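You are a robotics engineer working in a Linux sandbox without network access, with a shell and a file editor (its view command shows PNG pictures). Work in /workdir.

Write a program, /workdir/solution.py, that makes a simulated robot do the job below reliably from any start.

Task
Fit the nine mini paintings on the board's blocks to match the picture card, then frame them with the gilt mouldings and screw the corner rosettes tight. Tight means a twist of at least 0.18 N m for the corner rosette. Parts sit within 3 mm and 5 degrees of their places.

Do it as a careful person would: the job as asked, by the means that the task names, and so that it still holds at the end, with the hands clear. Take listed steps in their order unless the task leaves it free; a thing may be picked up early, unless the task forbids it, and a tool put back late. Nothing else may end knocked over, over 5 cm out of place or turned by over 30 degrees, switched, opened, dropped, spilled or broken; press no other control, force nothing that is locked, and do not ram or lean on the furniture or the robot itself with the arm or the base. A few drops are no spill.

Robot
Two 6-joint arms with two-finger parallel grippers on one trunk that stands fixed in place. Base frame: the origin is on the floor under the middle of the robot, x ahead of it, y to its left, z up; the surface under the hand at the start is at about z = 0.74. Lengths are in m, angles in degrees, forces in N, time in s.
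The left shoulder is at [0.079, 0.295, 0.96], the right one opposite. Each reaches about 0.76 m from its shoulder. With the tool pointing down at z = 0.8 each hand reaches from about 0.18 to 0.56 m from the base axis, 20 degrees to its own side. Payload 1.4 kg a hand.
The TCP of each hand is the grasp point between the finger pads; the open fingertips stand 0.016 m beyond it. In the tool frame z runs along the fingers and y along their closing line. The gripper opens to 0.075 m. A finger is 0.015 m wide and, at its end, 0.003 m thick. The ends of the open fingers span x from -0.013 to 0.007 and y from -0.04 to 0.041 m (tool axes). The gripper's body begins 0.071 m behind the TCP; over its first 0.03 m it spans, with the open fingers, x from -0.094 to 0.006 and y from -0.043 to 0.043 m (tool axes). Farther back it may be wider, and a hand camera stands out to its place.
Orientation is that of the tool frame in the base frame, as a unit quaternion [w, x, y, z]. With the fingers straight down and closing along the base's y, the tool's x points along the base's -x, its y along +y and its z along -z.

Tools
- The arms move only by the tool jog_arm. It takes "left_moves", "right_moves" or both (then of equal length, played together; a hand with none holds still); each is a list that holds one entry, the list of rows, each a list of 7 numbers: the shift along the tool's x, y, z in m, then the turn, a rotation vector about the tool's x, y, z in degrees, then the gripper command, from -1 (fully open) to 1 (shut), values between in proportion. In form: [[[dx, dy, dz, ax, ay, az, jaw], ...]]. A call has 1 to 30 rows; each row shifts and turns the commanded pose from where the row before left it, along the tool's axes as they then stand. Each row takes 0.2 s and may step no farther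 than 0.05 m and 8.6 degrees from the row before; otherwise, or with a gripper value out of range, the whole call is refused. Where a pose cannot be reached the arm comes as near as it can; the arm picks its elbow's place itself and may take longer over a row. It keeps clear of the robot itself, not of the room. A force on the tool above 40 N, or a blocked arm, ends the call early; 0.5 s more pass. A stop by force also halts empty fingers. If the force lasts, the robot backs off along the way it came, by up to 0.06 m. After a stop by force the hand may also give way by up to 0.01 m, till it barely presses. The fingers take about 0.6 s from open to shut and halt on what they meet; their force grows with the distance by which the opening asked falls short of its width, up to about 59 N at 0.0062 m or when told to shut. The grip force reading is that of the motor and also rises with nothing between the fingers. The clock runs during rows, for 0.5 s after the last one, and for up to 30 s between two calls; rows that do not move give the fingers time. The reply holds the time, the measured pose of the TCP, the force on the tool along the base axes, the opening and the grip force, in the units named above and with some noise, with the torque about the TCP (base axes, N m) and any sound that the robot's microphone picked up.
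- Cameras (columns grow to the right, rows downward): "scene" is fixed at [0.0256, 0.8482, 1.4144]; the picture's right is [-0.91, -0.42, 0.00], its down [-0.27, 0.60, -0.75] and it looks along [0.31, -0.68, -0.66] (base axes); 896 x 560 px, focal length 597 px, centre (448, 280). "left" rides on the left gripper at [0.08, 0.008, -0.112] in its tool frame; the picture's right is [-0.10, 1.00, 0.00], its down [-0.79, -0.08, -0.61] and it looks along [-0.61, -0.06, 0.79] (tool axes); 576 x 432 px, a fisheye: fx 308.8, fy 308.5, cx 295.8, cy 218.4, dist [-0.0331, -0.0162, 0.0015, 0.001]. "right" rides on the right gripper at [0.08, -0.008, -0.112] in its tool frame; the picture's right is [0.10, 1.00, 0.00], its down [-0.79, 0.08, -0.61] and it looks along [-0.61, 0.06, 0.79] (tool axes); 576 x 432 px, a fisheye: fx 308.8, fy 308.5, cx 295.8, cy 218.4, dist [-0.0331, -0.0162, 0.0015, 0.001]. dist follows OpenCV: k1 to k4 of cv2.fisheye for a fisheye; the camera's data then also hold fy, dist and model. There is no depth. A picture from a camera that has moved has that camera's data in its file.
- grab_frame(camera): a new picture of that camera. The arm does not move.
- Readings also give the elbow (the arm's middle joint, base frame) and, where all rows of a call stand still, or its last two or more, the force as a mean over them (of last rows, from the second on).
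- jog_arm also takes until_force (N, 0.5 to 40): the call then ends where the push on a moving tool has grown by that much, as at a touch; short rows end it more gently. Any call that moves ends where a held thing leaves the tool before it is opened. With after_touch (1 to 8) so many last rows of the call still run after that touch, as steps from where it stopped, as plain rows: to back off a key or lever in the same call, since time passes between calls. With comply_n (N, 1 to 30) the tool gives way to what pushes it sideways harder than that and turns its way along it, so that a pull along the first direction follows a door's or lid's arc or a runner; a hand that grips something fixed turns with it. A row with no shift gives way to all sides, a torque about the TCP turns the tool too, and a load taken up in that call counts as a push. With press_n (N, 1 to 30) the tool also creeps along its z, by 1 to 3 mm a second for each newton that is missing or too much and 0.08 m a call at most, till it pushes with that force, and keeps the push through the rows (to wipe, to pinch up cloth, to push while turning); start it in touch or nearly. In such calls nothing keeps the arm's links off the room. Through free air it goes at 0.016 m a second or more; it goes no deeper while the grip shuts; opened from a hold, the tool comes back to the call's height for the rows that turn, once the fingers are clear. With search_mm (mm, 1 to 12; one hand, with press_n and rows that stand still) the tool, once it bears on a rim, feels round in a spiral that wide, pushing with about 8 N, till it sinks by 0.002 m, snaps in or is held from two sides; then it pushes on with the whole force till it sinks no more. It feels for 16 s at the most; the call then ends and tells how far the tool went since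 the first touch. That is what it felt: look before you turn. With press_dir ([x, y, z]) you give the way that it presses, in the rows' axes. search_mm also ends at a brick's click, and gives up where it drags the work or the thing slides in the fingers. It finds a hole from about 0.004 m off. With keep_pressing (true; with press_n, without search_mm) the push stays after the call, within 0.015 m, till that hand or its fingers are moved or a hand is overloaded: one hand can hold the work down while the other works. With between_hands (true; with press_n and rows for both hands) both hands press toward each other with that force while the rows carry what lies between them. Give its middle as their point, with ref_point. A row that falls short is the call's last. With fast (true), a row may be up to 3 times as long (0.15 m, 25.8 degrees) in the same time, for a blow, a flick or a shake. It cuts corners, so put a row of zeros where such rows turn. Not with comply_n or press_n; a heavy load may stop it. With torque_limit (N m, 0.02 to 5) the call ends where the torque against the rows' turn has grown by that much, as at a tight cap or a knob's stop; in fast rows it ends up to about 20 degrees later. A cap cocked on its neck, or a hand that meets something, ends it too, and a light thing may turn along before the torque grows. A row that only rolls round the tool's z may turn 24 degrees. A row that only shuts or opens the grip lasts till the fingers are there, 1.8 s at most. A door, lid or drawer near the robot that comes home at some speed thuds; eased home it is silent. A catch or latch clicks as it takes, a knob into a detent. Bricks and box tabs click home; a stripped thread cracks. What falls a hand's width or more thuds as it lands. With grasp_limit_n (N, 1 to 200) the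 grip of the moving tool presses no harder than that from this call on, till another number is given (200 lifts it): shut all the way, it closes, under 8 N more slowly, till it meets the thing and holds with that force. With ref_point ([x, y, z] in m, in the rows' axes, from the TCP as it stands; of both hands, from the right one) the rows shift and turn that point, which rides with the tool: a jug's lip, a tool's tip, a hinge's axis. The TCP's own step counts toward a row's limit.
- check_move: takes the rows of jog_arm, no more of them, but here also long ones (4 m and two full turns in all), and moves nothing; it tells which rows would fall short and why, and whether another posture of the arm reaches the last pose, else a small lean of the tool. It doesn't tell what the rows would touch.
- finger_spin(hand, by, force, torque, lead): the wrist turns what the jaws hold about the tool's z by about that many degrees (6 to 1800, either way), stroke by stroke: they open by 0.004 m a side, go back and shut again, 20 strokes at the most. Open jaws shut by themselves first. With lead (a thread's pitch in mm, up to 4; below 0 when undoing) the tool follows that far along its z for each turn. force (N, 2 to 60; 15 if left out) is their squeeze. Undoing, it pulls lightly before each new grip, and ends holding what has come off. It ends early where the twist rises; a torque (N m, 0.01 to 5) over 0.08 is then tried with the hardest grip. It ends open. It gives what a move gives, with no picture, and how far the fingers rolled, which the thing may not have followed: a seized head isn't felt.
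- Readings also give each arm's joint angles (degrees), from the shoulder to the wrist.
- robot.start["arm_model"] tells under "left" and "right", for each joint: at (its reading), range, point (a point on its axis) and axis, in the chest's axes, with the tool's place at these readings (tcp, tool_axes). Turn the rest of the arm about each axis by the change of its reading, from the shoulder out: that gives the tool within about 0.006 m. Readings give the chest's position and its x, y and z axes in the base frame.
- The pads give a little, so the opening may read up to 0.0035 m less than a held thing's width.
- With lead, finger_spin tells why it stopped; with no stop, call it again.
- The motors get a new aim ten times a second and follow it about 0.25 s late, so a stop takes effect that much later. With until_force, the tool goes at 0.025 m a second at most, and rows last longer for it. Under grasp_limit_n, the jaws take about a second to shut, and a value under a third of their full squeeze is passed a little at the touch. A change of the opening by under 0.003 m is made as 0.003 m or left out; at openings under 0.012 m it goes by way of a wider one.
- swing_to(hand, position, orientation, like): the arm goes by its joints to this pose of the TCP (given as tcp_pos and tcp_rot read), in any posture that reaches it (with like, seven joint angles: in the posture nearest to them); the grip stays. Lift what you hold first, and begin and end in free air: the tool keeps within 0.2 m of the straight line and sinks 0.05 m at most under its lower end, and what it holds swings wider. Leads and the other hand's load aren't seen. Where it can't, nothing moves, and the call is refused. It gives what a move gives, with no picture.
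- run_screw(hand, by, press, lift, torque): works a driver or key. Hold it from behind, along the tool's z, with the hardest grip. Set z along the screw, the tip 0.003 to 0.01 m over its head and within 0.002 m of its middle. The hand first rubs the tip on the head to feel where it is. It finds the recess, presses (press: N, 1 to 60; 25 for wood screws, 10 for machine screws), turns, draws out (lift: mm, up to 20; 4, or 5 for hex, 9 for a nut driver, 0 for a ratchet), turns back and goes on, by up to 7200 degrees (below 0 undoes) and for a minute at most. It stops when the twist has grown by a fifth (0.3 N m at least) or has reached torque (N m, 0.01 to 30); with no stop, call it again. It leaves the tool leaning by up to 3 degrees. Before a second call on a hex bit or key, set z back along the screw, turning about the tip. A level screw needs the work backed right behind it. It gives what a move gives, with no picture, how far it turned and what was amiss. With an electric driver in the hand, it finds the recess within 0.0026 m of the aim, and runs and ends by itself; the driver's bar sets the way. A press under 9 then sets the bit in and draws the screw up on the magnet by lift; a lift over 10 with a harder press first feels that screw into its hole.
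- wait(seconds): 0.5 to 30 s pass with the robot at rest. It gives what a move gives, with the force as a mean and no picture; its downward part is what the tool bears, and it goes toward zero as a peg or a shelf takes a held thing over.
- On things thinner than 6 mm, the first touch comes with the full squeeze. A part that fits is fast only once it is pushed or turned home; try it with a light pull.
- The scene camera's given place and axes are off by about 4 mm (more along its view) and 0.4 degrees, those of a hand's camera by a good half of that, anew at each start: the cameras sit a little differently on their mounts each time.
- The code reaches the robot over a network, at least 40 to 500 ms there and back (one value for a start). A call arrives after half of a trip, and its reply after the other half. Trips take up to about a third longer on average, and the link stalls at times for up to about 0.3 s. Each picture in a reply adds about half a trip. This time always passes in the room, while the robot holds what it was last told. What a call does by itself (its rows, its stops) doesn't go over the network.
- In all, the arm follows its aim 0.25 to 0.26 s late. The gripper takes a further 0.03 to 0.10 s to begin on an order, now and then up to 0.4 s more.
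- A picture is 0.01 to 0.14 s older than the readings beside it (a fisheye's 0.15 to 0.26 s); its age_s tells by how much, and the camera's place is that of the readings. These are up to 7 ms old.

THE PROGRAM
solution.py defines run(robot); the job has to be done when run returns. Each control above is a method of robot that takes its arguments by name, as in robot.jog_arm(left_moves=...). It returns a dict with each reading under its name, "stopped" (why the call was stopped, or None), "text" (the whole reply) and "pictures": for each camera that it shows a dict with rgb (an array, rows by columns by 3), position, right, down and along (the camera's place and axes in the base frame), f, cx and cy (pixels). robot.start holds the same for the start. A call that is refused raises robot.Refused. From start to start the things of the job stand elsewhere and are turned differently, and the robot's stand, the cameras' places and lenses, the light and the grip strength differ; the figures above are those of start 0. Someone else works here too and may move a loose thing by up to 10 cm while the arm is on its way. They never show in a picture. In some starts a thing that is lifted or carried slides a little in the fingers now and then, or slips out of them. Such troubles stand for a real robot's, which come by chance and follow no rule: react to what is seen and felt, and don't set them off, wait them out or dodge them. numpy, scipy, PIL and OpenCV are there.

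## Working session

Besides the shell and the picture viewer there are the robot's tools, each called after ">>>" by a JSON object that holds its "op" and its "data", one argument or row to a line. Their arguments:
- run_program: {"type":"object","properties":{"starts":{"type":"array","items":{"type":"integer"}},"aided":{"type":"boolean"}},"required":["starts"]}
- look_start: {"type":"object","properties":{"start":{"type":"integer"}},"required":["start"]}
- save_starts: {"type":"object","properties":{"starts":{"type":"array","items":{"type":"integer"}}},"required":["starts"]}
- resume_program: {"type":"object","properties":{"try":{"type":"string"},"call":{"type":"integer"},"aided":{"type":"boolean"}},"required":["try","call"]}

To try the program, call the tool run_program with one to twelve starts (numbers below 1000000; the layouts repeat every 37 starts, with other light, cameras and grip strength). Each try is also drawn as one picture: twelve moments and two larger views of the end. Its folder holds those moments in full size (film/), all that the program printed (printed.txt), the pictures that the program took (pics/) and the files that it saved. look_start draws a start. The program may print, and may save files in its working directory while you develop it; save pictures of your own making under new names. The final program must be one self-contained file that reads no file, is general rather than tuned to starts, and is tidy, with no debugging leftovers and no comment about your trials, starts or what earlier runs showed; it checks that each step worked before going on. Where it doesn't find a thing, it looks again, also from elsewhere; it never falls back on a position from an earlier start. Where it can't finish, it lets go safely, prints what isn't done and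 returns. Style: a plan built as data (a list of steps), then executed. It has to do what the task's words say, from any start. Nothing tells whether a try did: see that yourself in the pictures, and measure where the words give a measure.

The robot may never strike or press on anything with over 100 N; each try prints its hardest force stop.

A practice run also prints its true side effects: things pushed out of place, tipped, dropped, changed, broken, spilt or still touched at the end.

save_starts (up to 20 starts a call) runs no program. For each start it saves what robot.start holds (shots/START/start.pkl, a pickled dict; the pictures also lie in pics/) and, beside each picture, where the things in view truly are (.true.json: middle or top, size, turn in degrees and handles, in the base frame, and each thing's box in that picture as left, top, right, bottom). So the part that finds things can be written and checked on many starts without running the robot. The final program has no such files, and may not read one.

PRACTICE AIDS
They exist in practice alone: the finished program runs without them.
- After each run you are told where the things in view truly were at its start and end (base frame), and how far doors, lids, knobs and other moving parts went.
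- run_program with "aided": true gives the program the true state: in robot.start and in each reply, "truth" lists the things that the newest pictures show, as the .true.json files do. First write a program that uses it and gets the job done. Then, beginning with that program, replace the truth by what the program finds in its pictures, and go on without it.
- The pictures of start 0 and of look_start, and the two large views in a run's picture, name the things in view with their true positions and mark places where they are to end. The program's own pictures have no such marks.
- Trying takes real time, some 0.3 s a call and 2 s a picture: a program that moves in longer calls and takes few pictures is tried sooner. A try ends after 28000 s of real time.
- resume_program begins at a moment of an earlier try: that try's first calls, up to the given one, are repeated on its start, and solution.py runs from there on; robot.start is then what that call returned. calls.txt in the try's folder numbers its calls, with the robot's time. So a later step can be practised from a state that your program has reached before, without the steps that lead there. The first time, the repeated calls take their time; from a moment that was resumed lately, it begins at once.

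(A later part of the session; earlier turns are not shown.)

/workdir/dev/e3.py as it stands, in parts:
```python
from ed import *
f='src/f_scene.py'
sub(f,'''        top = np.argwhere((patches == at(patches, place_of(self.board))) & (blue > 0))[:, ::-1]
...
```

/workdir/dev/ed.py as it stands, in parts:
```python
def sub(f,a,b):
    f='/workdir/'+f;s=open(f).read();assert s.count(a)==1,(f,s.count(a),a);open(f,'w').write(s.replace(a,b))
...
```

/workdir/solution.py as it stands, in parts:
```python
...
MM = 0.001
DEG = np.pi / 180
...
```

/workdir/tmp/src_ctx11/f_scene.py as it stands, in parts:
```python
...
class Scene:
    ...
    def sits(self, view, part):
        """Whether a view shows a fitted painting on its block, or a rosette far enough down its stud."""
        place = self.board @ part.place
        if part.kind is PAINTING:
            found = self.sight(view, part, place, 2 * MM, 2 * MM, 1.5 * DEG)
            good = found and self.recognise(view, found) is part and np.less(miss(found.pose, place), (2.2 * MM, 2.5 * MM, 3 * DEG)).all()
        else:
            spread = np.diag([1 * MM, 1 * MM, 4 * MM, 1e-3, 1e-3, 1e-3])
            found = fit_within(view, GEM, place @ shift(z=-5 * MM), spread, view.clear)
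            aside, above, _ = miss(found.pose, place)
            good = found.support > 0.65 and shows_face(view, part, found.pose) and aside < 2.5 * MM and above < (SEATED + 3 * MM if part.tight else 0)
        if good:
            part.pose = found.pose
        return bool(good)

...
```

```bash
cd /workdir && cat src/a_geometry.py src/c_shapes.py; grep -n "sits" runs/041_start13/trace.txt | sed -E 's/ +/ /g' | cut -c1-130 | awk 'NR%3==0' | head -40
```

```text
"""Fits nine mini paintings on a board as a picture card shows them, frames them with four
mouldings and screws four rosettes tight.

The hand cameras find all things by their known shapes, and views of the board calibrate the arms.
The job is a list of steps (see make_plan); each step looks again, acts and checks its result.
Lengths are in metres and angles in radians; a pose is a 4 x 4 matrix.
"""
from contextlib import suppress
from dataclasses import dataclass, replace
from functools import cached_property, partial
from itertools import groupby, product

import cv2
import numpy as np
from numpy.linalg import inv, norm
from scipy.optimize import least_squares
from scipy.spatial.transform import Rotation

MM = 0.001
DEG = np.pi / 180
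QUARTER = np.pi / 2
X, Y, Z = range(3)
TABLE = 0.74


class Setback(Exception):
    """Something did not go as planned; the step may be tried again."""


# ---------------------------------------------------------------------------------------- poses

def shift(x=0.0, y=0.0, z=0.0):
    offset = np.stack(np.broadcast_arrays(x, y, z), -1)
    pose = np.tile(np.eye(4), offset.shape[:-1] + (1, 1))
    pose[..., :3, 3] = offset
    return pose


def turn(axis, angle):
    pose = np.tile(np.eye(4), np.shape(angle) + (1, 1))
    i, j = (axis + 1) % 3, (axis + 2) % 3
    pose[..., i, i] = pose[..., j, j] = np.cos(angle)
    pose[..., j, i] = np.sin(angle)
    pose[..., i, j] = -np.sin(angle)
    return pose


def upright(x, y, z, yaw):
    return shift(x, y, z) @ turn(Z, yaw)


def stance(x, y, z, heading, tilt):
    """A hand's pose: its heading, and its tilt back toward its camera, in degrees."""
    return upright(x, y, z, np.multiply(heading, DEG)) @ turn(Y, np.multiply(tilt, -DEG))


def motion(step):
    """The pose that a shift and a rotation vector (six numbers) stand for."""
    pose = shift(*step[:3])
    pose[:3, :3] = Rotation.from_rotvec(step[3:]).as_matrix()
    return pose


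def step_of(pose):
    """The inverse of motion."""
    return np.concatenate([pose[..., :3, 3], Rotation.from_matrix(pose[..., :3, :3]).as_rotvec()], -1)


def place_of(pose):
    return pose[..., :3, 3]


def yaw_of(pose):
    return np.arctan2(pose[..., 1, 0], pose[..., 0, 0])


def lean_of(pose):
    return np.arccos(np.clip(pose[..., 2, 2], -1, 1))


def levelled(pose):
    return upright(*place_of(pose), yaw_of(pose))


def miss(pose, place):
    """How far a pose is from a place: sideways and upward, and by which angle."""
    step = step_of(inv(place) @ pose)
    return norm(step[:2]), step[2], norm(step[3:])


def apply(pose, points):
    return np.asarray(points) @ np.swapaxes(pose[..., :3, :3], -1, -2) + (
        place_of(pose) if pose.ndim == 2 else place_of(pose)[..., None, :])


def wrap(angle, period=2 * np.pi):
    return (angle + period / 2) % period - period / 2


def unit(vectors):
    return vectors / (norm(vectors, axis=-1, keepdims=True) + 1e-12)


def rigid(axes, place):
    """The pose with the given place whose axes come nearest to the given columns."""
    left, _, right = np.linalg.svd(axes)
    pose = shift(*place)
    pose[:3, :3] = left @ right
    return pose
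# --------------------------------------------------------------------------------------- shapes
# Each thing's frame lies under its middle, with z up. A shape is a list of upright prisms.

BLUE, WOOD, DARK, BLOCK = (105, 135, 165), (175, 120, 70), (62, 52, 45), (225, 165, 100)
GOLD, RED, WHITE, PALE, GREY = (165, 120, 42), (150, 30, 35), (225, 215, 195), (170, 160, 140), (130, 135, 140)
BOARD_HALF, BOARD_TOP, MAT_HALF, MAT_TOP = 0.127, 0.012, 0.1025, 0.0159
BLOCK_HALF, BLOCK_TOP, BLOCK_PITCH = 0.0144, 0.0228, 0.066
STUD_OUT, STUD_TOP = 0.1147, 0.0335
TILE_HALF, TILE_PITCH = 0.027, 0.071
CELLS = list(product((1, 0, -1), repeat=2))


@dataclass
class Prism:
    """An outline (counter-clockwise) between two heights, in a colour on a ground. Without a ground the
    colour is a picture, and the edges may show as any step of colour. A dark side shows its upper
    edge as well as its lower one. Heights, ground and darkness may be given side by side."""
    outline: np.ndarray
    bottom: object
    top: object
    colour: object
    ground: object
    spacing: float = 4 * MM
    dark_sides: object = False

    @cached_property
    def rim(self):
        """Points along the outline, the outward direction at each, and the number of its side."""
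        points, outward, sides = [], [], []
        for side, (start, end) in enumerate(zip(self.outline, np.roll(self.outline, -1, 0))):
            count = max(1, round(norm(end - start) / self.spacing))
            inset = (count > 4) * np.linspace(0.3, -0.3, count)
            points.extend(start + (end - start) * ((np.arange(count) + 0.5 + inset) / count)[:, None])
            outward.extend([unit(end - start) @ [[0, -1, 0], [1, 0, 0]]] * count)
            sides.extend([side] * count)
        return np.array(points), np.array(outward), np.array(sides)

    @cached_property
    def hull(self):
        points = np.vstack([self.outline, self.rim[0][::3]])
        return np.vstack([np.c_[points, np.full(len(points), z)] for z in (np.min(self.bottom), np.max(self.top))])

    def covers(self, points, margin=0.0):
        """Whether these points (x, y) lie within the outline, widened by a margin."""
        outward = unit(np.roll(self.outline, -1, 0) - self.outline) @ [[0, -1], [1, 0]]
        return (points @ outward.T < (self.outline * outward).sum(1) + margin).all(-1)

    def moved(self, pose):
        return replace(self, outline=self.outline @ pose[:2, :2].T + pose[:2, 3],
                       bottom=np.add(self.bottom, pose[2, 3]), top=np.add(self.top, pose[2, 3]))


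def box(half_x, half_y=None, x=0.0, y=0.0):
    return np.array([(1, 1), (-1, 1), (-1, -1), (1, -1)]) * (half_x, half_y or half_x) + (x, y)


def disc(radius, sides):
    angles = np.arange(sides) * 2 * np.pi / sides
    return np.c_[np.cos(angles), np.sin(angles)] * radius


def painting_shape(art):
    return [Prism(box(0.0251), 0, 0.012, art, None, 2 * MM, True)]


BOARD = [Prism(box(BOARD_HALF), 0.003, BOARD_TOP, WOOD, BLUE, 7 * MM),
         Prism(box(MAT_HALF), 0.0128, MAT_TOP, DARK, WOOD, 6 * MM),
         *(Prism(box(BLOCK_HALF, None, i * BLOCK_PITCH, j * BLOCK_PITCH), BLOCK_TOP, BLOCK_TOP, BLOCK, DARK)
           for i, j in CELLS)]
STUDS = [Prism(box(0.007, None, x, y), BOARD_TOP, STUD_TOP, GREY, WOOD) for x, y in box(STUD_OUT)]
MOULDING_SHAPE = [Prism(np.array([(126.5, 11.9), (-126.5, 11.9), (-102.7, -11.9), (102.7, -11.9)]) * MM,
                        0, (0.013, 0.0125, 0.012, 0.0125), GOLD, BLUE, 3 * MM, (False, True, False, True))]
MOULDING_ENDS = np.array([(-0.1, 0, 0), (0.1, 0, 0)])
MITRES = [replace(MOULDING_SHAPE[0], ground=(GOLD, BLUE, GOLD, BLUE), spacing=1.5 * MM, dark_sides=False)]
LAID_MOULDING = [replace(MOULDING_SHAPE[0], bottom=(-0.009, 0, MAT_TOP - BOARD_TOP, 0), ground=(BLUE, GOLD, DARK, GOLD))]
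OUTER_EDGE, INNER_EDGE = ([replace(LAID_MOULDING[0], ground=ground)] for ground in ((BLUE, GOLD, GOLD, GOLD), (GOLD, GOLD, DARK, GOLD)))
ROSETTE_SHAPE = [Prism(disc(0.016, 48), 0, 0.0093, GOLD, BLUE), Prism(disc(0.0049, 16), 0.0122, 0.0126, RED, GOLD)]
SET_ROSETTE = [replace(ROSETTE_SHAPE[0], ground=GOLD)]
GEM = [replace(ROSETTE_SHAPE[1], outline=disc(0.0049, 32))]
CARD = [Prism(box(0.1365), 0, 0, GOLD, WHITE, 10 * MM), Prism(box(0.1106), 0, 0, DARK, GOLD, 8 * MM),
        *(Prism(box(TILE_HALF, None, i * TILE_PITCH, j * TILE_PITCH), 0, 0, GREY, DARK, 8 * MM) for i, j in CELLS)]
CARD_SHEET = np.c_[box(0.215, 0.154, 0.06), np.zeros(4)]
CARD_STAND = turn(X, 60 * DEG) @ shift(0, 0.153)
FINGERTIP = np.array([(0, 38.0), (7, 35.7), (12, 42.7), (0, 40.5)]) * MM
FINGERTIPS = [Prism(outline, 0, 0, (45, 42, 40), GREY, 0.7 * MM) for outline in (FINGERTIP, FINGERTIP[::-1] * (1, -1))]
FINGERTIP_PLANE = shift(-0.0035) @ turn(Y, -QUARTER)


@dataclass(eq=False)
class Kind:
    """A kind of part: its width between the fingers, how far above its foot the fingertips hold it,
    the hand's greatest tilt when fitting it, how the hand may stand to it (degrees) and where along it,
    how the hand may roll about the fingers, and the part's turns that look different."""
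    name: str
    width: float
    depth: float
    most_tilt: float
    headings: tuple
    offsets: tuple = (0,)
    rolls: tuple = (0,)
    yaws: tuple = (0,)

    @cached_property
    def grips(self):
        """The heading, offset, roll and tilt of each grasp."""
        return np.array(list(product(self.headings, self.offsets, self.rolls, TILTS))).T

    @cached_property
    def grasps(self):
        """The hand's pose on the part in each grasp."""
        heading, offset, roll, tilt = self.grips
        return turn(Z, heading * DEG) @ stance(offset, 0, self.depth + PINCH, 0, tilt) @ upright(0, 0, -PINCH, roll * DEG)


TILTS = (-25, -15, 0, 10, 20, 30, 40, 47)
PINCH = 3 * MM
PAINTING = Kind("painting", 0.05, 3 * MM, 20, (0, 90, 180, 270), yaws=tuple(range(0, 360, 15)))
MOULDING = Kind("moulding", 0.024, 7 * MM, 30, (0, 180), (-0.08, -0.055, 0, 0.055), yaws=tuple(range(0, 180, 4)))
ROSETTE = Kind("rosette", 0.032, 2.5 * MM, 10, (0,))
NUDGE = replace(MOULDING, width=0, depth=3 * MM, offsets=(0,))
FINGER = Kind("finger", 0, 1 * MM, 47, tuple(range(0, 360, 15)), rolls=(-90, 0, 90))
MIDDLE_BLOCK = replace(PAINTING, name="board", width=2 * BLOCK_HALF, depth=MAT_TOP + 2 * MM)
MIDDLE_PAINTING = replace(PAINTING, name="board", depth=MAT_TOP + 4 * MM)

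BACKS = {PAINTING: [*painting_shape(np.full((9, 9, 3), WHITE, np.float32)), Prism(box(0.015), 0.012, 0.012, np.full((9, 9, 3), PALE, np.float32), None)],
         ROSETTE: [Prism(disc(0.016, 48), 0.0033, 0.0126, GOLD, BLUE), Prism(disc(0.0028, 12), 0.0126, 0.0126, DARK, GOLD)]}

# Where the parts belong, in the board's frame; the top of the card's picture points away from the robot.
PAINTING_PLACES = [upright(row * BLOCK_PITCH, column * BLOCK_PITCH, MAT_TOP, -QUARTER) for row, column in CELLS]
MOULDING_PLACES = [turn(Z, quarters * QUARTER) @ shift(0, STUD_OUT, BOARD_TOP) for quarters in (3, 0, 2, 1)]
ROSETTE_PLACES = [shift(x, y, STUD_TOP) for x, y in box(STUD_OUT)]
SUNK, SEATED = -2 * MM, -8 * MM  # a rosette's height over its place when on its stud, and when screwed home


def finger_points(gap, side):
    """Points whose hull hides as much of a hand camera's picture as one finger does."""
    return np.array([(-0.0035, 0, 0), (0.0035, 0, 0), (-0.0035, 0.003, 0), (0.0035, 0.003, 0), (-0.003, 0.02, 0.055),
                     (0.004, 0, 0.072), (0.004, 0.033, 0.071), (0.06, 0, 0.072), (0.06, 0.025, 0.072)]
                    ) * (1, side, 1) + (0, side * gap / 2, 0)


def palm_points(gap):
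    half = max(0.045, gap / 2 + 0.022)
    return np.array(list(product((0.004, 0.096), (-half, half), (0.072, 0.125))))


def hand_cloud(gap):
    """Points all over the fingers, the gripper's body and the camera, in the hand's frame."""
    tip = np.array([(-3.5, 0, 0), (3.5, 0, 0), (-3.5, 3, 0), (3.5, 3, 0)]) * MM
    root = np.array([(4, 0, 72), (60, 0, 72), (-3, 28, 72), (75, 25, 72)]) * MM
    finger = np.vstack([tip + (root - tip) * share for share in (0, 0.07, 0.15, 0.25, 0.4, 0.6, 0.8, 1)]) + (0, gap / 2, 0)
    body = list(product((0.004, 0.05, 0.096), (-0.06, 0, 0.06), (0.072, 0.1, 0.125)))
    camera = np.vstack([np.eye(3), -np.eye(3)]) * 0.016 + (-0.0775, 0, 0.128)
    return np.vstack([finger, finger * (1, -1, 1), body, camera, [(-0.03, 0, 0.125), (0.13, 0, 0.2)]])
152: 292 565.9 sits True [-0.4 -1.1 1.7 -0.4 -0.4 -0.4] n125 s1.00 B [411.4 13.1 739.7 -0.2]
203: 392 700.6 sits True [ 0.2 -0.3 1.9 -0.3 -0.2 0.1] n125 s1.00 B [410.1 15.1 738.7 -0.6]
230: 449 777.0 sits True [-0.4 -0.3 2.2 -0.3 -0.5 -0. ] n147 s0.98 B [410.2 14.5 739.2 -0.2]
411: 824 1336.4 sits True [ 0.3 -0.4 -2.3 0. 0. -0. ] n32 s1.00 B [407.8 13.4 738.8 -0.1]
520:1012 1673.0 sits True [ 0.4 0.2 -2.3 -0. 0. -0. ] n32 s1.00 B [411.3 13.2 740. 0.2]
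529:1036 1725.9 sits True [ 0.1 0.2 -3.4 0. -0. -0. ] n32 s1.00 B [409.5 12. 740.6 -0.2]
538:1067 1786.6 sits True [-0. 0. -4.7 0. -0. -0. ] n32 s1.00 B [409.8 11.6 740.5 -0.2]
547:1096 1844.3 sits True [-0. -0.1 -6. 0. -0. -0. ] n32 s1.00 B [409.2 10.9 740.5 -0.4]
557:1137 1921.0 sits True [ 0.2 -0.1 -7.4 -0. 0. -0. ] n32 s1.00 B [411.1 12.4 740.1 -0.1]
579:1178 2007.4 sits True [ 0.1 0.6 -2. -0. 0. -0. ] n32 s1.00 B [409. 15.3 738. -0.2]
588:1200 2062.5 sits True [ 0. 0.5 -3.5 -0. 0. -0. ] n32 s1.00 B [409. 16.3 738.1 -0.6]
597:1221 2114.3 sits True [-0.1 0.5 -4.7 -0. -0. -0. ] n32 s1.00 B [409.1 16.8 738.3 -1. ]
606:1246 2170.6 sits True [-0.2 0.5 -5.8 -0. -0. -0. ] n32 s1.00 B [408.3 17.7 737.9 -1. ]
629:1288 2252.2 sits True [ 0.2 0.3 -2.2 -0. 0. -0. ] n32 s1.00 B [408. 17.3 739.5 -1.3]
638:1314 2307.0 sits True [ 0.2 0.2 -3.5 -0. 0. -0. ] n32 s1.00 B [407.6 17. 739. -1.1]
647:1340 2361.3 sits True [ 0.1 0.2 -4.9 -0. 0. -0. ] n32 s1.00 B [407.6 16.9 739.8 -1.1]
656:1365 2416.2 sits True [ 0. 0.2 -6.3 -0. 0. -0. ] n32 s1.00 B [407.4 17.2 739.1 -1.2]
679:1412 2509.9 sits True [-2. -0.4 -1.1 0. -0. -0. ] n32 s1.00 B [412.1 17.6 739.8 -1. ]
689:1450 2582.7 sits True [-1.8 -0.7 -2.3 0. -0. 0. ] n32 s1.00 B [411.3 17.1 739.2 -1.3]
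698:1476 2631.0 sits True [-1.7 -0.6 -3.3 0. -0. 0. ] n32 s1.00 B [410.4 17.3 739.5 -1.7]
707:1502 2685.4 sits True [-1.6 -0.7 -4.5 0. -0. 0. ] n32 s1.00 B [410.9 17.2 739.8 -1.5]
716:1527 2739.2 sits True [-1.2 -0.5 -5.9 0. -0. -0. ] n30 s0.94 B [410.8 16.9 740.3 -1.5]
740:1568 2818.0 sits True [-0.7 0. 2.5 -0.1 0.2 -0.3] n125 s0.83 B [411. 15.4 740.3 -1.5]
747:1578 2837.9 sits False [-0. -0.2 2.8 0.8 0.1 -0.1] n122 s0.98 B [412.8 17.6 740.8 -1.8]
753:1586 2850.1 sits False [ 0.3 -0.7 2.6 0.6 -0.1 -0.4] n125 s1.00 B [411. 15.9 740.5 -1.5]
764:1604 2877.6 sits False [ 0.6 -0.8 3.5 0.5 0.1 -0.1] n100 s0.67 B [414.3 18.5 740.2 -1.6]
770:1611 2888.1 sits False [ 0.2 -0.1 2.7 0.3 0. -0.1] n124 s0.99 B [411.5 17.2 739.2 -1.7]
797:1661 2962.7 sits True [-0. -0.6 2.4 -0.8 -0.4 0.4] n123 s0.98 B [409.6 17.4 740.3 -1.4]
805:1668 2977.6 sits True [-0. -0.6 2.1 -0.4 -0. -0.2] n123 s0.98 B [410.1 15.2 739.7 -1.9]
812:1676 2990.4 sits True [-0.6 0.2 0.7 1.4 1.1 -0.9] n136 s0.91 B [409.7 18.4 738.9 -1.8]
821:1683 3005.5 sits True [-0.3 -0.2 -7.2 0. -0. -0. ] n32 s1.00 B [410.2 16.3 739.4 -1.8]
830:1690 3022.8 sits True [-1.5 0.1 -7. -0. -0. 0. ] n32 s1.00 B [411.1 15.4 740.1 -1.2]
```

```bash
cd /workdir && python - <<'E'
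import sys;sys.path.insert(0,'dev')
from ed import *
sub('src/f_scene.py','(2.2 * MM, 2.5 * MM, 3 * DEG)','(2.2 * MM, 4 * MM, 3 * DEG)')
E
python dev/build.py dev && tail -5 solution.py && df -h /workdir | tail -1 && du -sh runs
```

```text
2077 lines
import sys;sys.path.insert(0,'/workdir/dev')
import runner
plain_run=run
patch=None
run=runner.wrap_run(globals(),None,patch)
/dev/vda        252G   13G   69G  16% /
11G	runs
```

>>> {"op": "run_program", "data": {
  "starts": [21,24,25,26,28,29,30,31],
  "aided": true
}}

```text
start 21: the program ran to its end; ended at 2455 s after 1543 calls; force stops 0; side effects: none; picture: runs/045_start21/film.png
truly, at the start (base frame, m): mounting board middle [0.402, 0.082, 0.757], turned -82.0 degrees; mini painting middle [0.458, 0.351, 0.746], turned -164.0 degrees; mini painting middle [0.333, 0.285, 0.746], turned 37.0 degrees; mini painting middle [0.349, 0.384, 0.746], turned -46.0 degrees; mini painting middle [0.624, 0.41, 0.746], turned 25.0 degrees; mini painting middle [0.539, 0.296, 0.746], turned -11.0 degrees; mini painting middle [0.467, 0.451, 0.746], turned 29.0 degrees; mini painting middle [0.312, 0.515, 0.746], turned -118.0 degrees; mini painting middle [0.636, -0.031, 0.746], turned 55.0 degrees; mini painting middle [0.552, 0.555, 0.746], turned -153.0 degrees; gilt moulding middle [0.43, -0.09, 0.747], turned 0.0 degrees; gilt moulding middle [0.397, -0.14, 0.747], turned 179.0 degrees; gilt moulding middle [0.592, -0.208, 0.747], turned -87.0 degrees; gilt moulding middle [0.586, -0.408, 0.747], turned 167.0 degrees; corner rosette middle [0.366, -0.302, 0.746], turned 57.0 degrees; corner rosette middle [0.255, -0.393, 0.746], turned -110.0 degrees
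truly, at the end (base frame, m): mounting board middle [0.401, 0.058, 0.757], turned -93.0 degrees; mini painting middle [0.47, 0.12, 0.762], turned -93.0 degrees; mini painting middle [0.467, 0.054, 0.762], turned -93.0 degrees; mini painting middle [0.463, -0.012, 0.762], turned -93.0 degrees; mini painting middle [0.404, 0.123, 0.762], turned -94.0 degrees; mini painting middle [0.401, 0.058, 0.762], turned -93.0 degrees; mini painting middle [0.398, -0.009, 0.762], turned -93.0 degrees; mini painting middle [0.338, 0.127, 0.762], turned -93.0 degrees; mini painting middle [0.335, 0.061, 0.762], turned -93.0 degrees; mini painting middle [0.332, -0.005, 0.762], turned -93.0 degrees; gilt moulding middle [0.515, 0.051, 0.759], turned 87.0 degrees; gilt moulding middle [0.394, -0.057, 0.759], turned -3.0 degrees; gilt moulding middle [0.286, 0.064, 0.759], turned -93.0 degrees; gilt moulding middle [0.407, 0.172, 0.759], turned 177.0 degrees; corner rosette middle [0.292, 0.179, 0.772], turned 78.0 degrees; corner rosette middle [0.51, -0.063, 0.772], turned -117.0 degrees
Done.

start 24: the program ran to its end; ended at 2783 s after 1604 calls; force stops 0; side effects: none; picture: runs/045_start24/film.png
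truly, at the start (base frame, m): mounting board middle [0.366, -0.022, 0.757], turned -87.0 degrees; mini painting middle [0.371, 0.172, 0.746], turned -55.0 degrees; mini painting middle [0.517, 0.322, 0.746], turned -84.0 degrees; mini painting middle [0.554, 0.206, 0.746], turned -75.0 degrees; mini painting middle [0.271, 0.479, 0.746], turned -155.0 degrees; mini painting middle [0.371, 0.365, 0.746], turned 151.0 degrees; mini painting middle [0.57, 0.04, 0.746], turned 147.0 degrees; mini painting middle [0.476, 0.419, 0.746], turned -113.0 degrees; mini painting middle [0.561, -0.125, 0.746], turned 63.0 degrees; mini painting middle [0.286, 0.273, 0.746], turned 48.0 degrees; gilt moulding middle [0.34, -0.197, 0.747], turned 4.0 degrees; gilt moulding middle [0.328, -0.278, 0.747], turned 4.0 degrees; gilt moulding middle [0.445, -0.503, 0.747], turned 3.0 degrees; gilt moulding middle [0.42, -0.363, 0.747], turned -1.0 degrees; corner rosette middle [0.472, -0.434, 0.746], turned 164.0 degrees; corner rosette middle [0.256, -0.445, 0.746], turned 93.0 degrees
truly, at the end (base frame, m): mounting board middle [0.386, 0.001, 0.757], turned -94.0 degrees; mini painting middle [0.456, 0.063, 0.762], turned -93.0 degrees; mini painting middle [0.452, -0.003, 0.762], turned -93.0 degrees; mini painting middle [0.448, -0.069, 0.762], turned -93.0 degrees; mini painting middle [0.39, 0.067, 0.762], turned -94.0 degrees; mini painting middle [0.386, 0.001, 0.762], turned -92.0 degrees; mini painting middle [0.382, -0.065, 0.762], turned -94.0 degrees; mini painting middle [0.324, 0.07, 0.762], turned -93.0 degrees; mini painting middle [0.32, 0.005, 0.762], turned -93.0 degrees; mini painting middle [0.316, -0.061, 0.762], turned -93.0 degrees; gilt moulding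 middle [0.38, -0.114, 0.759], turned -4.0 degrees; gilt moulding middle [0.271, 0.007, 0.759], turned -93.0 degrees; gilt moulding middle [0.501, -0.006, 0.759], turned 87.0 degrees; gilt moulding middle [0.393, 0.115, 0.759], turned 177.0 degrees; corner rosette middle [0.278, 0.123, 0.772], turned -158.0 degrees; corner rosette middle [0.264, -0.107, 0.772], turned 99.0 degrees
Done.

start 25: the program ran to its end; ended at 4343 s after 2219 calls; force stops 0; side effects: none; picture: runs/045_start25/film.png
truly, at the start (base frame, m): mounting board middle [0.375, 0.136, 0.757], turned 89.0 degrees; mini painting middle [0.329, 0.611, 0.746], turned -148.0 degrees; mini painting middle [0.189, 0.159, 0.746], turned -76.0 degrees; mini painting middle [0.454, 0.314, 0.746], turned 126.0 degrees; mini painting middle [0.422, 0.529, 0.746], turned 9.0 degrees; mini painting middle [0.351, 0.408, 0.746], turned -119.0 degrees; mini painting middle [0.263, 0.471, 0.746], turned -107.0 degrees; mini painting middle [0.634, 0.433, 0.746], turned -151.0 degrees; mini painting middle [0.485, 0.403, 0.746], turned 0.0 degrees; mini painting middle [0.211, 0.58, 0.746], turned -136.0 degrees; gilt moulding middle [0.277, -0.066, 0.747], turned 13.0 degrees; gilt moulding middle [0.408, -0.391, 0.747], turned -15.0 degrees; gilt moulding middle [0.368, -0.153, 0.747], turned 174.0 degrees; gilt moulding middle [0.291, -0.207, 0.747], turned 1.0 degrees; corner rosette middle [0.603, -0.252, 0.746], turned 173.0 degrees; corner rosette middle [0.51, -0.239, 0.746], turned -80.0 degrees
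truly, at the end (base frame, m): mounting board middle [0.385, 0.104, 0.757], turned 88.0 degrees; mini painting middle [0.453, 0.168, 0.762], turned -92.0 degrees; mini painting middle [0.451, 0.102, 0.762], turned -92.0 degrees; mini painting middle [0.448, 0.036, 0.762], turned -92.0 degrees; mini painting middle [0.387, 0.17, 0.762], turned -92.0 degrees; mini painting middle [0.384, 0.105, 0.762], turned -92.0 degrees; mini painting middle [0.383, 0.038, 0.762], turned -92.0 degrees; mini painting middle [0.321, 0.172, 0.762], turned -92.0 degrees; mini painting middle [0.319, 0.106, 0.762], turned -92.0 degrees; mini painting middle [0.317, 0.04, 0.762], turned -92.0 degrees; gilt moulding middle [0.27, 0.108, 0.759], turned -92.0 degrees; gilt moulding middle [0.381, -0.011, 0.759], turned -2.0 degrees; gilt moulding middle [0.39, 0.219, 0.759], turned 178.0 degrees; gilt moulding middle [0.499, 0.099, 0.759], turned 88.0 degrees; corner rosette middle [0.266, -0.007, 0.772], turned -170.0 degrees; corner rosette middle [0.274, 0.223, 0.772], turned -46.0 degrees
fit painting 2: the painting is not where it was
fit painting 2: the painting is not where it was
fit painting 2: the painting is not where it was
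fit painting 2: left hand out of reach, approached as far as the arm can
lay moulding 1: the moulding does not go between its studs
lay moulding 1: the moulding is not where it was
check rosette 2: the rosette does not sit in its place
clear the board: the rosette is not where it was
check rosette 4: the rosette does not sit in its place
check rosette 4: the rosette does not sit in its place
check rosette 4: the rosette does not sit in its place
Done.

start 26: the program ran to its end; ended at 3012 s after 1603 calls; force stops 0; side effects: none; picture: runs/045_start26/film.png
truly, at the start (base frame, m): mounting board middle [0.34, 0.016, 0.757], turned -87.0 degrees; mini painting middle [0.572, 0.244, 0.746], turned -111.0 degrees; mini painting middle [0.235, 0.228, 0.746], turned 156.0 degrees; mini painting middle [0.497, 0.47, 0.746], turned 10.0 degrees; mini painting middle [0.357, 0.231, 0.746], turned 175.0 degrees; mini painting middle [0.319, 0.359, 0.746], turned -65.0 degrees; mini painting middle [0.522, 0.149, 0.746], turned -17.0 degrees; mini painting middle [0.438, 0.219, 0.746], turned 108.0 degrees; mini painting middle [0.523, -0.016, 0.746], turned -111.0 degrees; mini painting middle [0.638, 0.363, 0.746], turned 53.0 degrees; gilt moulding middle [0.387, -0.158, 0.747], turned 3.0 degrees; gilt moulding middle [0.383, -0.212, 0.747], turned -180.0 degrees; gilt moulding middle [0.41, -0.316, 0.747], turned 169.0 degrees; gilt moulding middle [0.588, -0.287, 0.747], turned 85.0 degrees; corner rosette middle [0.222, -0.288, 0.746], turned 152.0 degrees; corner rosette middle [0.208, -0.35, 0.746], turned -160.0 degrees
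truly, at the end (base frame, m): mounting board middle [0.367, 0.018, 0.757], turned -92.0 degrees; mini painting middle [0.435, 0.082, 0.762], turned -92.0 degrees; mini painting middle [0.433, 0.016, 0.762], turned -92.0 degrees; mini painting middle [0.431, -0.049, 0.762], turned -93.0 degrees; mini painting middle [0.369, 0.084, 0.762], turned -92.0 degrees; mini painting middle [0.366, 0.018, 0.762], turned -92.0 degrees; mini painting middle [0.365, -0.047, 0.762], turned -93.0 degrees; mini painting middle [0.303, 0.087, 0.762], turned -92.0 degrees; mini painting middle [0.301, 0.02, 0.762], turned -92.0 degrees; mini painting middle [0.299, -0.045, 0.762], turned -91.0 degrees; gilt moulding middle [0.481, 0.015, 0.759], turned 88.0 degrees; gilt moulding middle [0.364, -0.096, 0.759], turned -2.0 degrees; gilt moulding middle [0.37, 0.133, 0.759], turned 178.0 degrees; gilt moulding middle [0.252, 0.021, 0.759], turned -92.0 degrees; corner rosette middle [0.478, -0.1, 0.772], turned -173.0 degrees; corner rosette middle [0.248, -0.093, 0.772], turned 176.0 degrees
Done.

start 28: the program ran to its end; ended at 3451 s after 1956 calls; force stops 2, the hardest at 40 N; side effects: none; picture: runs/045_start28/film.png
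truly, at the start (base frame, m): mounting board middle [0.459, 0.021, 0.757], turned -93.0 degrees; mini painting middle [0.54, 0.416, 0.746], turned -160.0 degrees; mini painting middle [0.65, 0.223, 0.746], turned -90.0 degrees; mini painting middle [0.602, 0.319, 0.746], turned -41.0 degrees; mini painting middle [0.431, 0.457, 0.746], turned -86.0 degrees; mini painting middle [0.458, 0.341, 0.746], turned 84.0 degrees; mini painting middle [0.371, 0.205, 0.746], turned -27.0 degrees; mini painting middle [0.715, 0.349, 0.746], turned 89.0 degrees; mini painting middle [0.563, 0.225, 0.746], turned 25.0 degrees; mini painting middle [0.585, 0.514, 0.746], turned 178.0 degrees; gilt moulding middle [0.431, -0.147, 0.747], turned -3.0 degrees; gilt moulding middle [0.633, -0.378, 0.747], turned -5.0 degrees; gilt moulding middle [0.463, -0.209, 0.747], turned -174.0 degrees; gilt moulding middle [0.566, -0.318, 0.747], turned -2.0 degrees; corner rosette middle [0.361, -0.271, 0.746], turned 160.0 degrees; corner rosette middle [0.322, -0.352, 0.746], turned -97.0 degrees
truly, at the end (base frame, m): mounting board middle [0.429, 0.016, 0.757], turned -90.0 degrees; mini painting middle [0.495, 0.081, 0.762], turned -90.0 degrees; mini painting middle [0.495, 0.015, 0.762], turned -90.0 degrees; mini painting middle [0.494, -0.051, 0.762], turned -90.0 degrees; mini painting middle [0.429, 0.082, 0.762], turned -90.0 degrees; mini painting middle [0.429, 0.016, 0.762], turned -90.0 degrees; mini painting middle [0.428, -0.051, 0.762], turned -90.0 degrees; mini painting middle [0.363, 0.082, 0.762], turned -90.0 degrees; mini painting middle [0.362, 0.016, 0.762], turned -91.0 degrees; mini painting middle [0.362, -0.05, 0.762], turned -90.0 degrees; gilt moulding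 middle [0.428, -0.099, 0.759], turned 0.0 degrees; gilt moulding middle [0.314, 0.016, 0.759], turned -91.0 degrees; gilt moulding middle [0.429, 0.131, 0.759], turned -1.0 degrees; gilt moulding middle [0.544, 0.014, 0.759], turned 90.0 degrees; corner rosette middle [0.544, 0.13, 0.772], turned 107.0 degrees; corner rosette middle [0.314, 0.132, 0.772], turned -68.0 degrees
lay moulding 2: stopped in row 4 (right hand): the held thing left the tool; the commanded pose is now the measured one
slide the board back: the board did not come along
check painting 5: the board is not where it was
check painting 5: the board is not where it was
check painting 5: the board is not where it was
check painting 5: the painting does not sit in its place
Not done: check painting 5

start 29: the program ran to its end; ended at 2692 s after 1693 calls; force stops 0; side effects: none; picture: runs/045_start29/film.png
truly, at the start (base frame, m): mounting board middle [0.465, 0.132, 0.757], turned -92.0 degrees; mini painting middle [0.484, 0.557, 0.746], turned 77.0 degrees; mini painting middle [0.341, 0.319, 0.746], turned -141.0 degrees; mini painting middle [0.477, 0.358, 0.746], turned -146.0 degrees; mini painting middle [0.665, 0.345, 0.746], turned 5.0 degrees; mini painting middle [0.71, 0.446, 0.746], turned -107.0 degrees; mini painting middle [0.391, 0.482, 0.746], turned 114.0 degrees; mini painting middle [0.582, 0.355, 0.746], turned -149.0 degrees; mini painting middle [0.653, 0.09, 0.746], turned -72.0 degrees; mini painting middle [0.657, 0.193, 0.746], turned -53.0 degrees; gilt moulding middle [0.486, -0.04, 0.747], turned 2.0 degrees; gilt moulding middle [0.435, -0.1, 0.747], turned 177.0 degrees; gilt moulding middle [0.477, -0.151, 0.747], turned 180.0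 degrees; gilt moulding middle [0.475, -0.198, 0.747], turned 1.0 degrees; corner rosette middle [0.305, -0.202, 0.746], turned 112.0 degrees; corner rosette middle [0.434, -0.368, 0.746], turned 20.0 degrees
truly, at the end (base frame, m): mounting board middle [0.446, 0.111, 0.757], turned -97.0 degrees; mini painting middle [0.52, 0.168, 0.762], turned -97.0 degrees; mini painting middle [0.511, 0.102, 0.762], turned -97.0 degrees; mini painting middle [0.503, 0.037, 0.762], turned -97.0 degrees; mini painting middle [0.455, 0.176, 0.762], turned -97.0 degrees; mini painting middle [0.447, 0.112, 0.762], turned -97.0 degrees; mini painting middle [0.437, 0.046, 0.762], turned -97.0 degrees; mini painting middle [0.389, 0.185, 0.762], turned -97.0 degrees; mini painting middle [0.381, 0.119, 0.762], turned -97.0 degrees; mini painting middle [0.372, 0.054, 0.762], turned -97.0 degrees; gilt moulding middle [0.56, 0.096, 0.759], turned 83.0 degrees; gilt moulding middle [0.462, 0.225, 0.759], turned 173.0 degrees; gilt moulding middle [0.332, 0.126, 0.759], turned -98.0 degrees; gilt moulding middle [0.432, -0.003, 0.759], turned -8.0 degrees; corner rosette middle [0.545, -0.017, 0.772], turned -61.0 degrees; corner rosette middle [0.317, 0.012, 0.772], turned 33.0 degrees
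start rosette 4: the rosette does not go onto its stud
Done.

start 30: the program ran to its end; ended at 3806 s after 2053 calls; force stops 0; side effects: none; picture: runs/045_start30/film.png
truly, at the start (base frame, m): mounting board middle [0.48, 0.14, 0.757], turned -90.0 degrees; mini painting middle [0.5, 0.594, 0.746], turned 84.0 degrees; mini painting middle [0.35, 0.363, 0.746], turned 151.0 degrees; mini painting middle [0.505, 0.435, 0.746], turned -177.0 degrees; mini painting middle [0.654, 0.405, 0.746], turned -177.0 degrees; mini painting middle [0.467, 0.315, 0.746], turned 4.0 degrees; mini painting middle [0.414, 0.647, 0.746], turned -43.0 degrees; mini painting middle [0.574, 0.425, 0.746], turned -84.0 degrees; mini painting middle [0.583, 0.577, 0.746], turned 36.0 degrees; mini painting middle [0.56, 0.328, 0.746], turned 177.0 degrees; gilt moulding middle [0.442, -0.14, 0.747], turned -2.0 degrees; gilt moulding middle [0.48, -0.096, 0.747], turned -180.0 degrees; gilt moulding middle [0.309, 0.029, 0.747], turned -96.0 degrees; gilt moulding middle [0.531, -0.208, 0.747], turned 4.0 degrees; corner rosette middle [0.513, -0.352, 0.746], turned 42.0 degrees; corner rosette middle [0.423, -0.034, 0.746], turned -132.0 degrees
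truly, at the end (base frame, m): mounting board middle [0.459, 0.119, 0.757], turned -88.0 degrees; mini painting middle [0.522, 0.187, 0.762], turned -88.0 degrees; mini painting middle [0.525, 0.121, 0.762], turned -88.0 degrees; mini painting middle [0.527, 0.055, 0.762], turned -88.0 degrees; mini painting middle [0.457, 0.184, 0.762], turned -88.0 degrees; mini painting middle [0.459, 0.119, 0.762], turned -88.0 degrees; mini painting middle [0.461, 0.053, 0.762], turned -88.0 degrees; mini painting middle [0.39, 0.182, 0.762], turned -88.0 degrees; mini painting middle [0.393, 0.116, 0.762], turned -88.0 degrees; mini painting middle [0.395, 0.05, 0.762], turned -88.0 degrees; gilt moulding middle [0.463, 0.004, 0.759], turned 2.0 degrees; gilt moulding middle [0.455, 0.233, 0.759], turned -178.0 degrees; gilt moulding middle [0.573, 0.123, 0.759], turned 92.0 degrees; gilt moulding middle [0.344, 0.114, 0.759], turned -88.0 degrees; corner rosette middle [0.57, 0.238, 0.772], turned 141.0 degrees; corner rosette middle [0.34, 0.23, 0.772], turned -94.0 degrees
tighten rosette 1: the rosette does not get tight
check moulding 1: the moulding does not sit in its place
Done.

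start 31: the program ran to its end; ended at 3312 s after 1735 calls; force stops 0; side effects: none; picture: runs/045_start31/film.png
truly, at the start (base frame, m): mounting board middle [0.52, 0.091, 0.757], turned -88.0 degrees; mini painting middle [0.358, 0.27, 0.746], turned -104.0 degrees; mini painting middle [0.552, 0.393, 0.746], turned 8.0 degrees; mini painting middle [0.678, 0.34, 0.746], turned -23.0 degrees; mini painting middle [0.478, 0.539, 0.746], turned 128.0 degrees; mini painting middle [0.336, 0.467, 0.746], turned 52.0 degrees; mini painting middle [0.432, 0.284, 0.746], turned -87.0 degrees; mini painting middle [0.351, 0.372, 0.746], turned 87.0 degrees; mini painting middle [0.659, 0.503, 0.746], turned -75.0 degrees; mini painting middle [0.462, 0.386, 0.746], turned 6.0 degrees; gilt moulding middle [0.492, -0.098, 0.747], turned 178.0 degrees; gilt moulding middle [0.519, -0.163, 0.747], turned 175.0 degrees; gilt moulding middle [0.445, -0.218, 0.747], turned 0.0 degrees; gilt moulding middle [0.531, -0.268, 0.747], turned -1.0 degrees; corner rosette middle [0.528, -0.36, 0.746], turned 102.0 degrees; corner rosette middle [0.651, -0.377, 0.746], turned 61.0 degrees
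truly, at the end (base frame, m): mounting board middle [0.491, 0.082, 0.757], turned -99.0 degrees; mini painting middle [0.566, 0.136, 0.762], turned -99.0 degrees; mini painting middle [0.556, 0.071, 0.762], turned -99.0 degrees; mini painting middle [0.545, 0.006, 0.762], turned -99.0 degrees; mini painting middle [0.5, 0.146, 0.762], turned -99.0 degrees; mini painting middle [0.491, 0.081, 0.762], turned -99.0 degrees; mini painting middle [0.48, 0.017, 0.762], turned -99.0 degrees; mini painting middle [0.435, 0.156, 0.762], turned -99.0 degrees; mini painting middle [0.425, 0.091, 0.762], turned -99.0 degrees; mini painting middle [0.415, 0.026, 0.762], turned -99.0 degrees; gilt moulding middle [0.508, 0.195, 0.759], turned 171.0 degrees; gilt moulding middle [0.378, 0.099, 0.759], turned -99.0 degrees; gilt moulding middle [0.474, -0.032, 0.759], turned -9.0 degrees; gilt moulding middle [0.605, 0.063, 0.759], turned 81.0 degrees; corner rosette middle [0.36, -0.014, 0.772], turned 117.0 degrees; corner rosette middle [0.587, -0.05, 0.772], turned 119.0 degrees
check moulding 3: the moulding does not sit in its place
lay moulding 3: the moulding is not where it was
clear the board: the moulding is not where it was
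lay moulding 3: the moulding is not where it was
lay moulding 3: the moulding is not where it was
lay moulding 3: the moulding is not where it was
Done.
```

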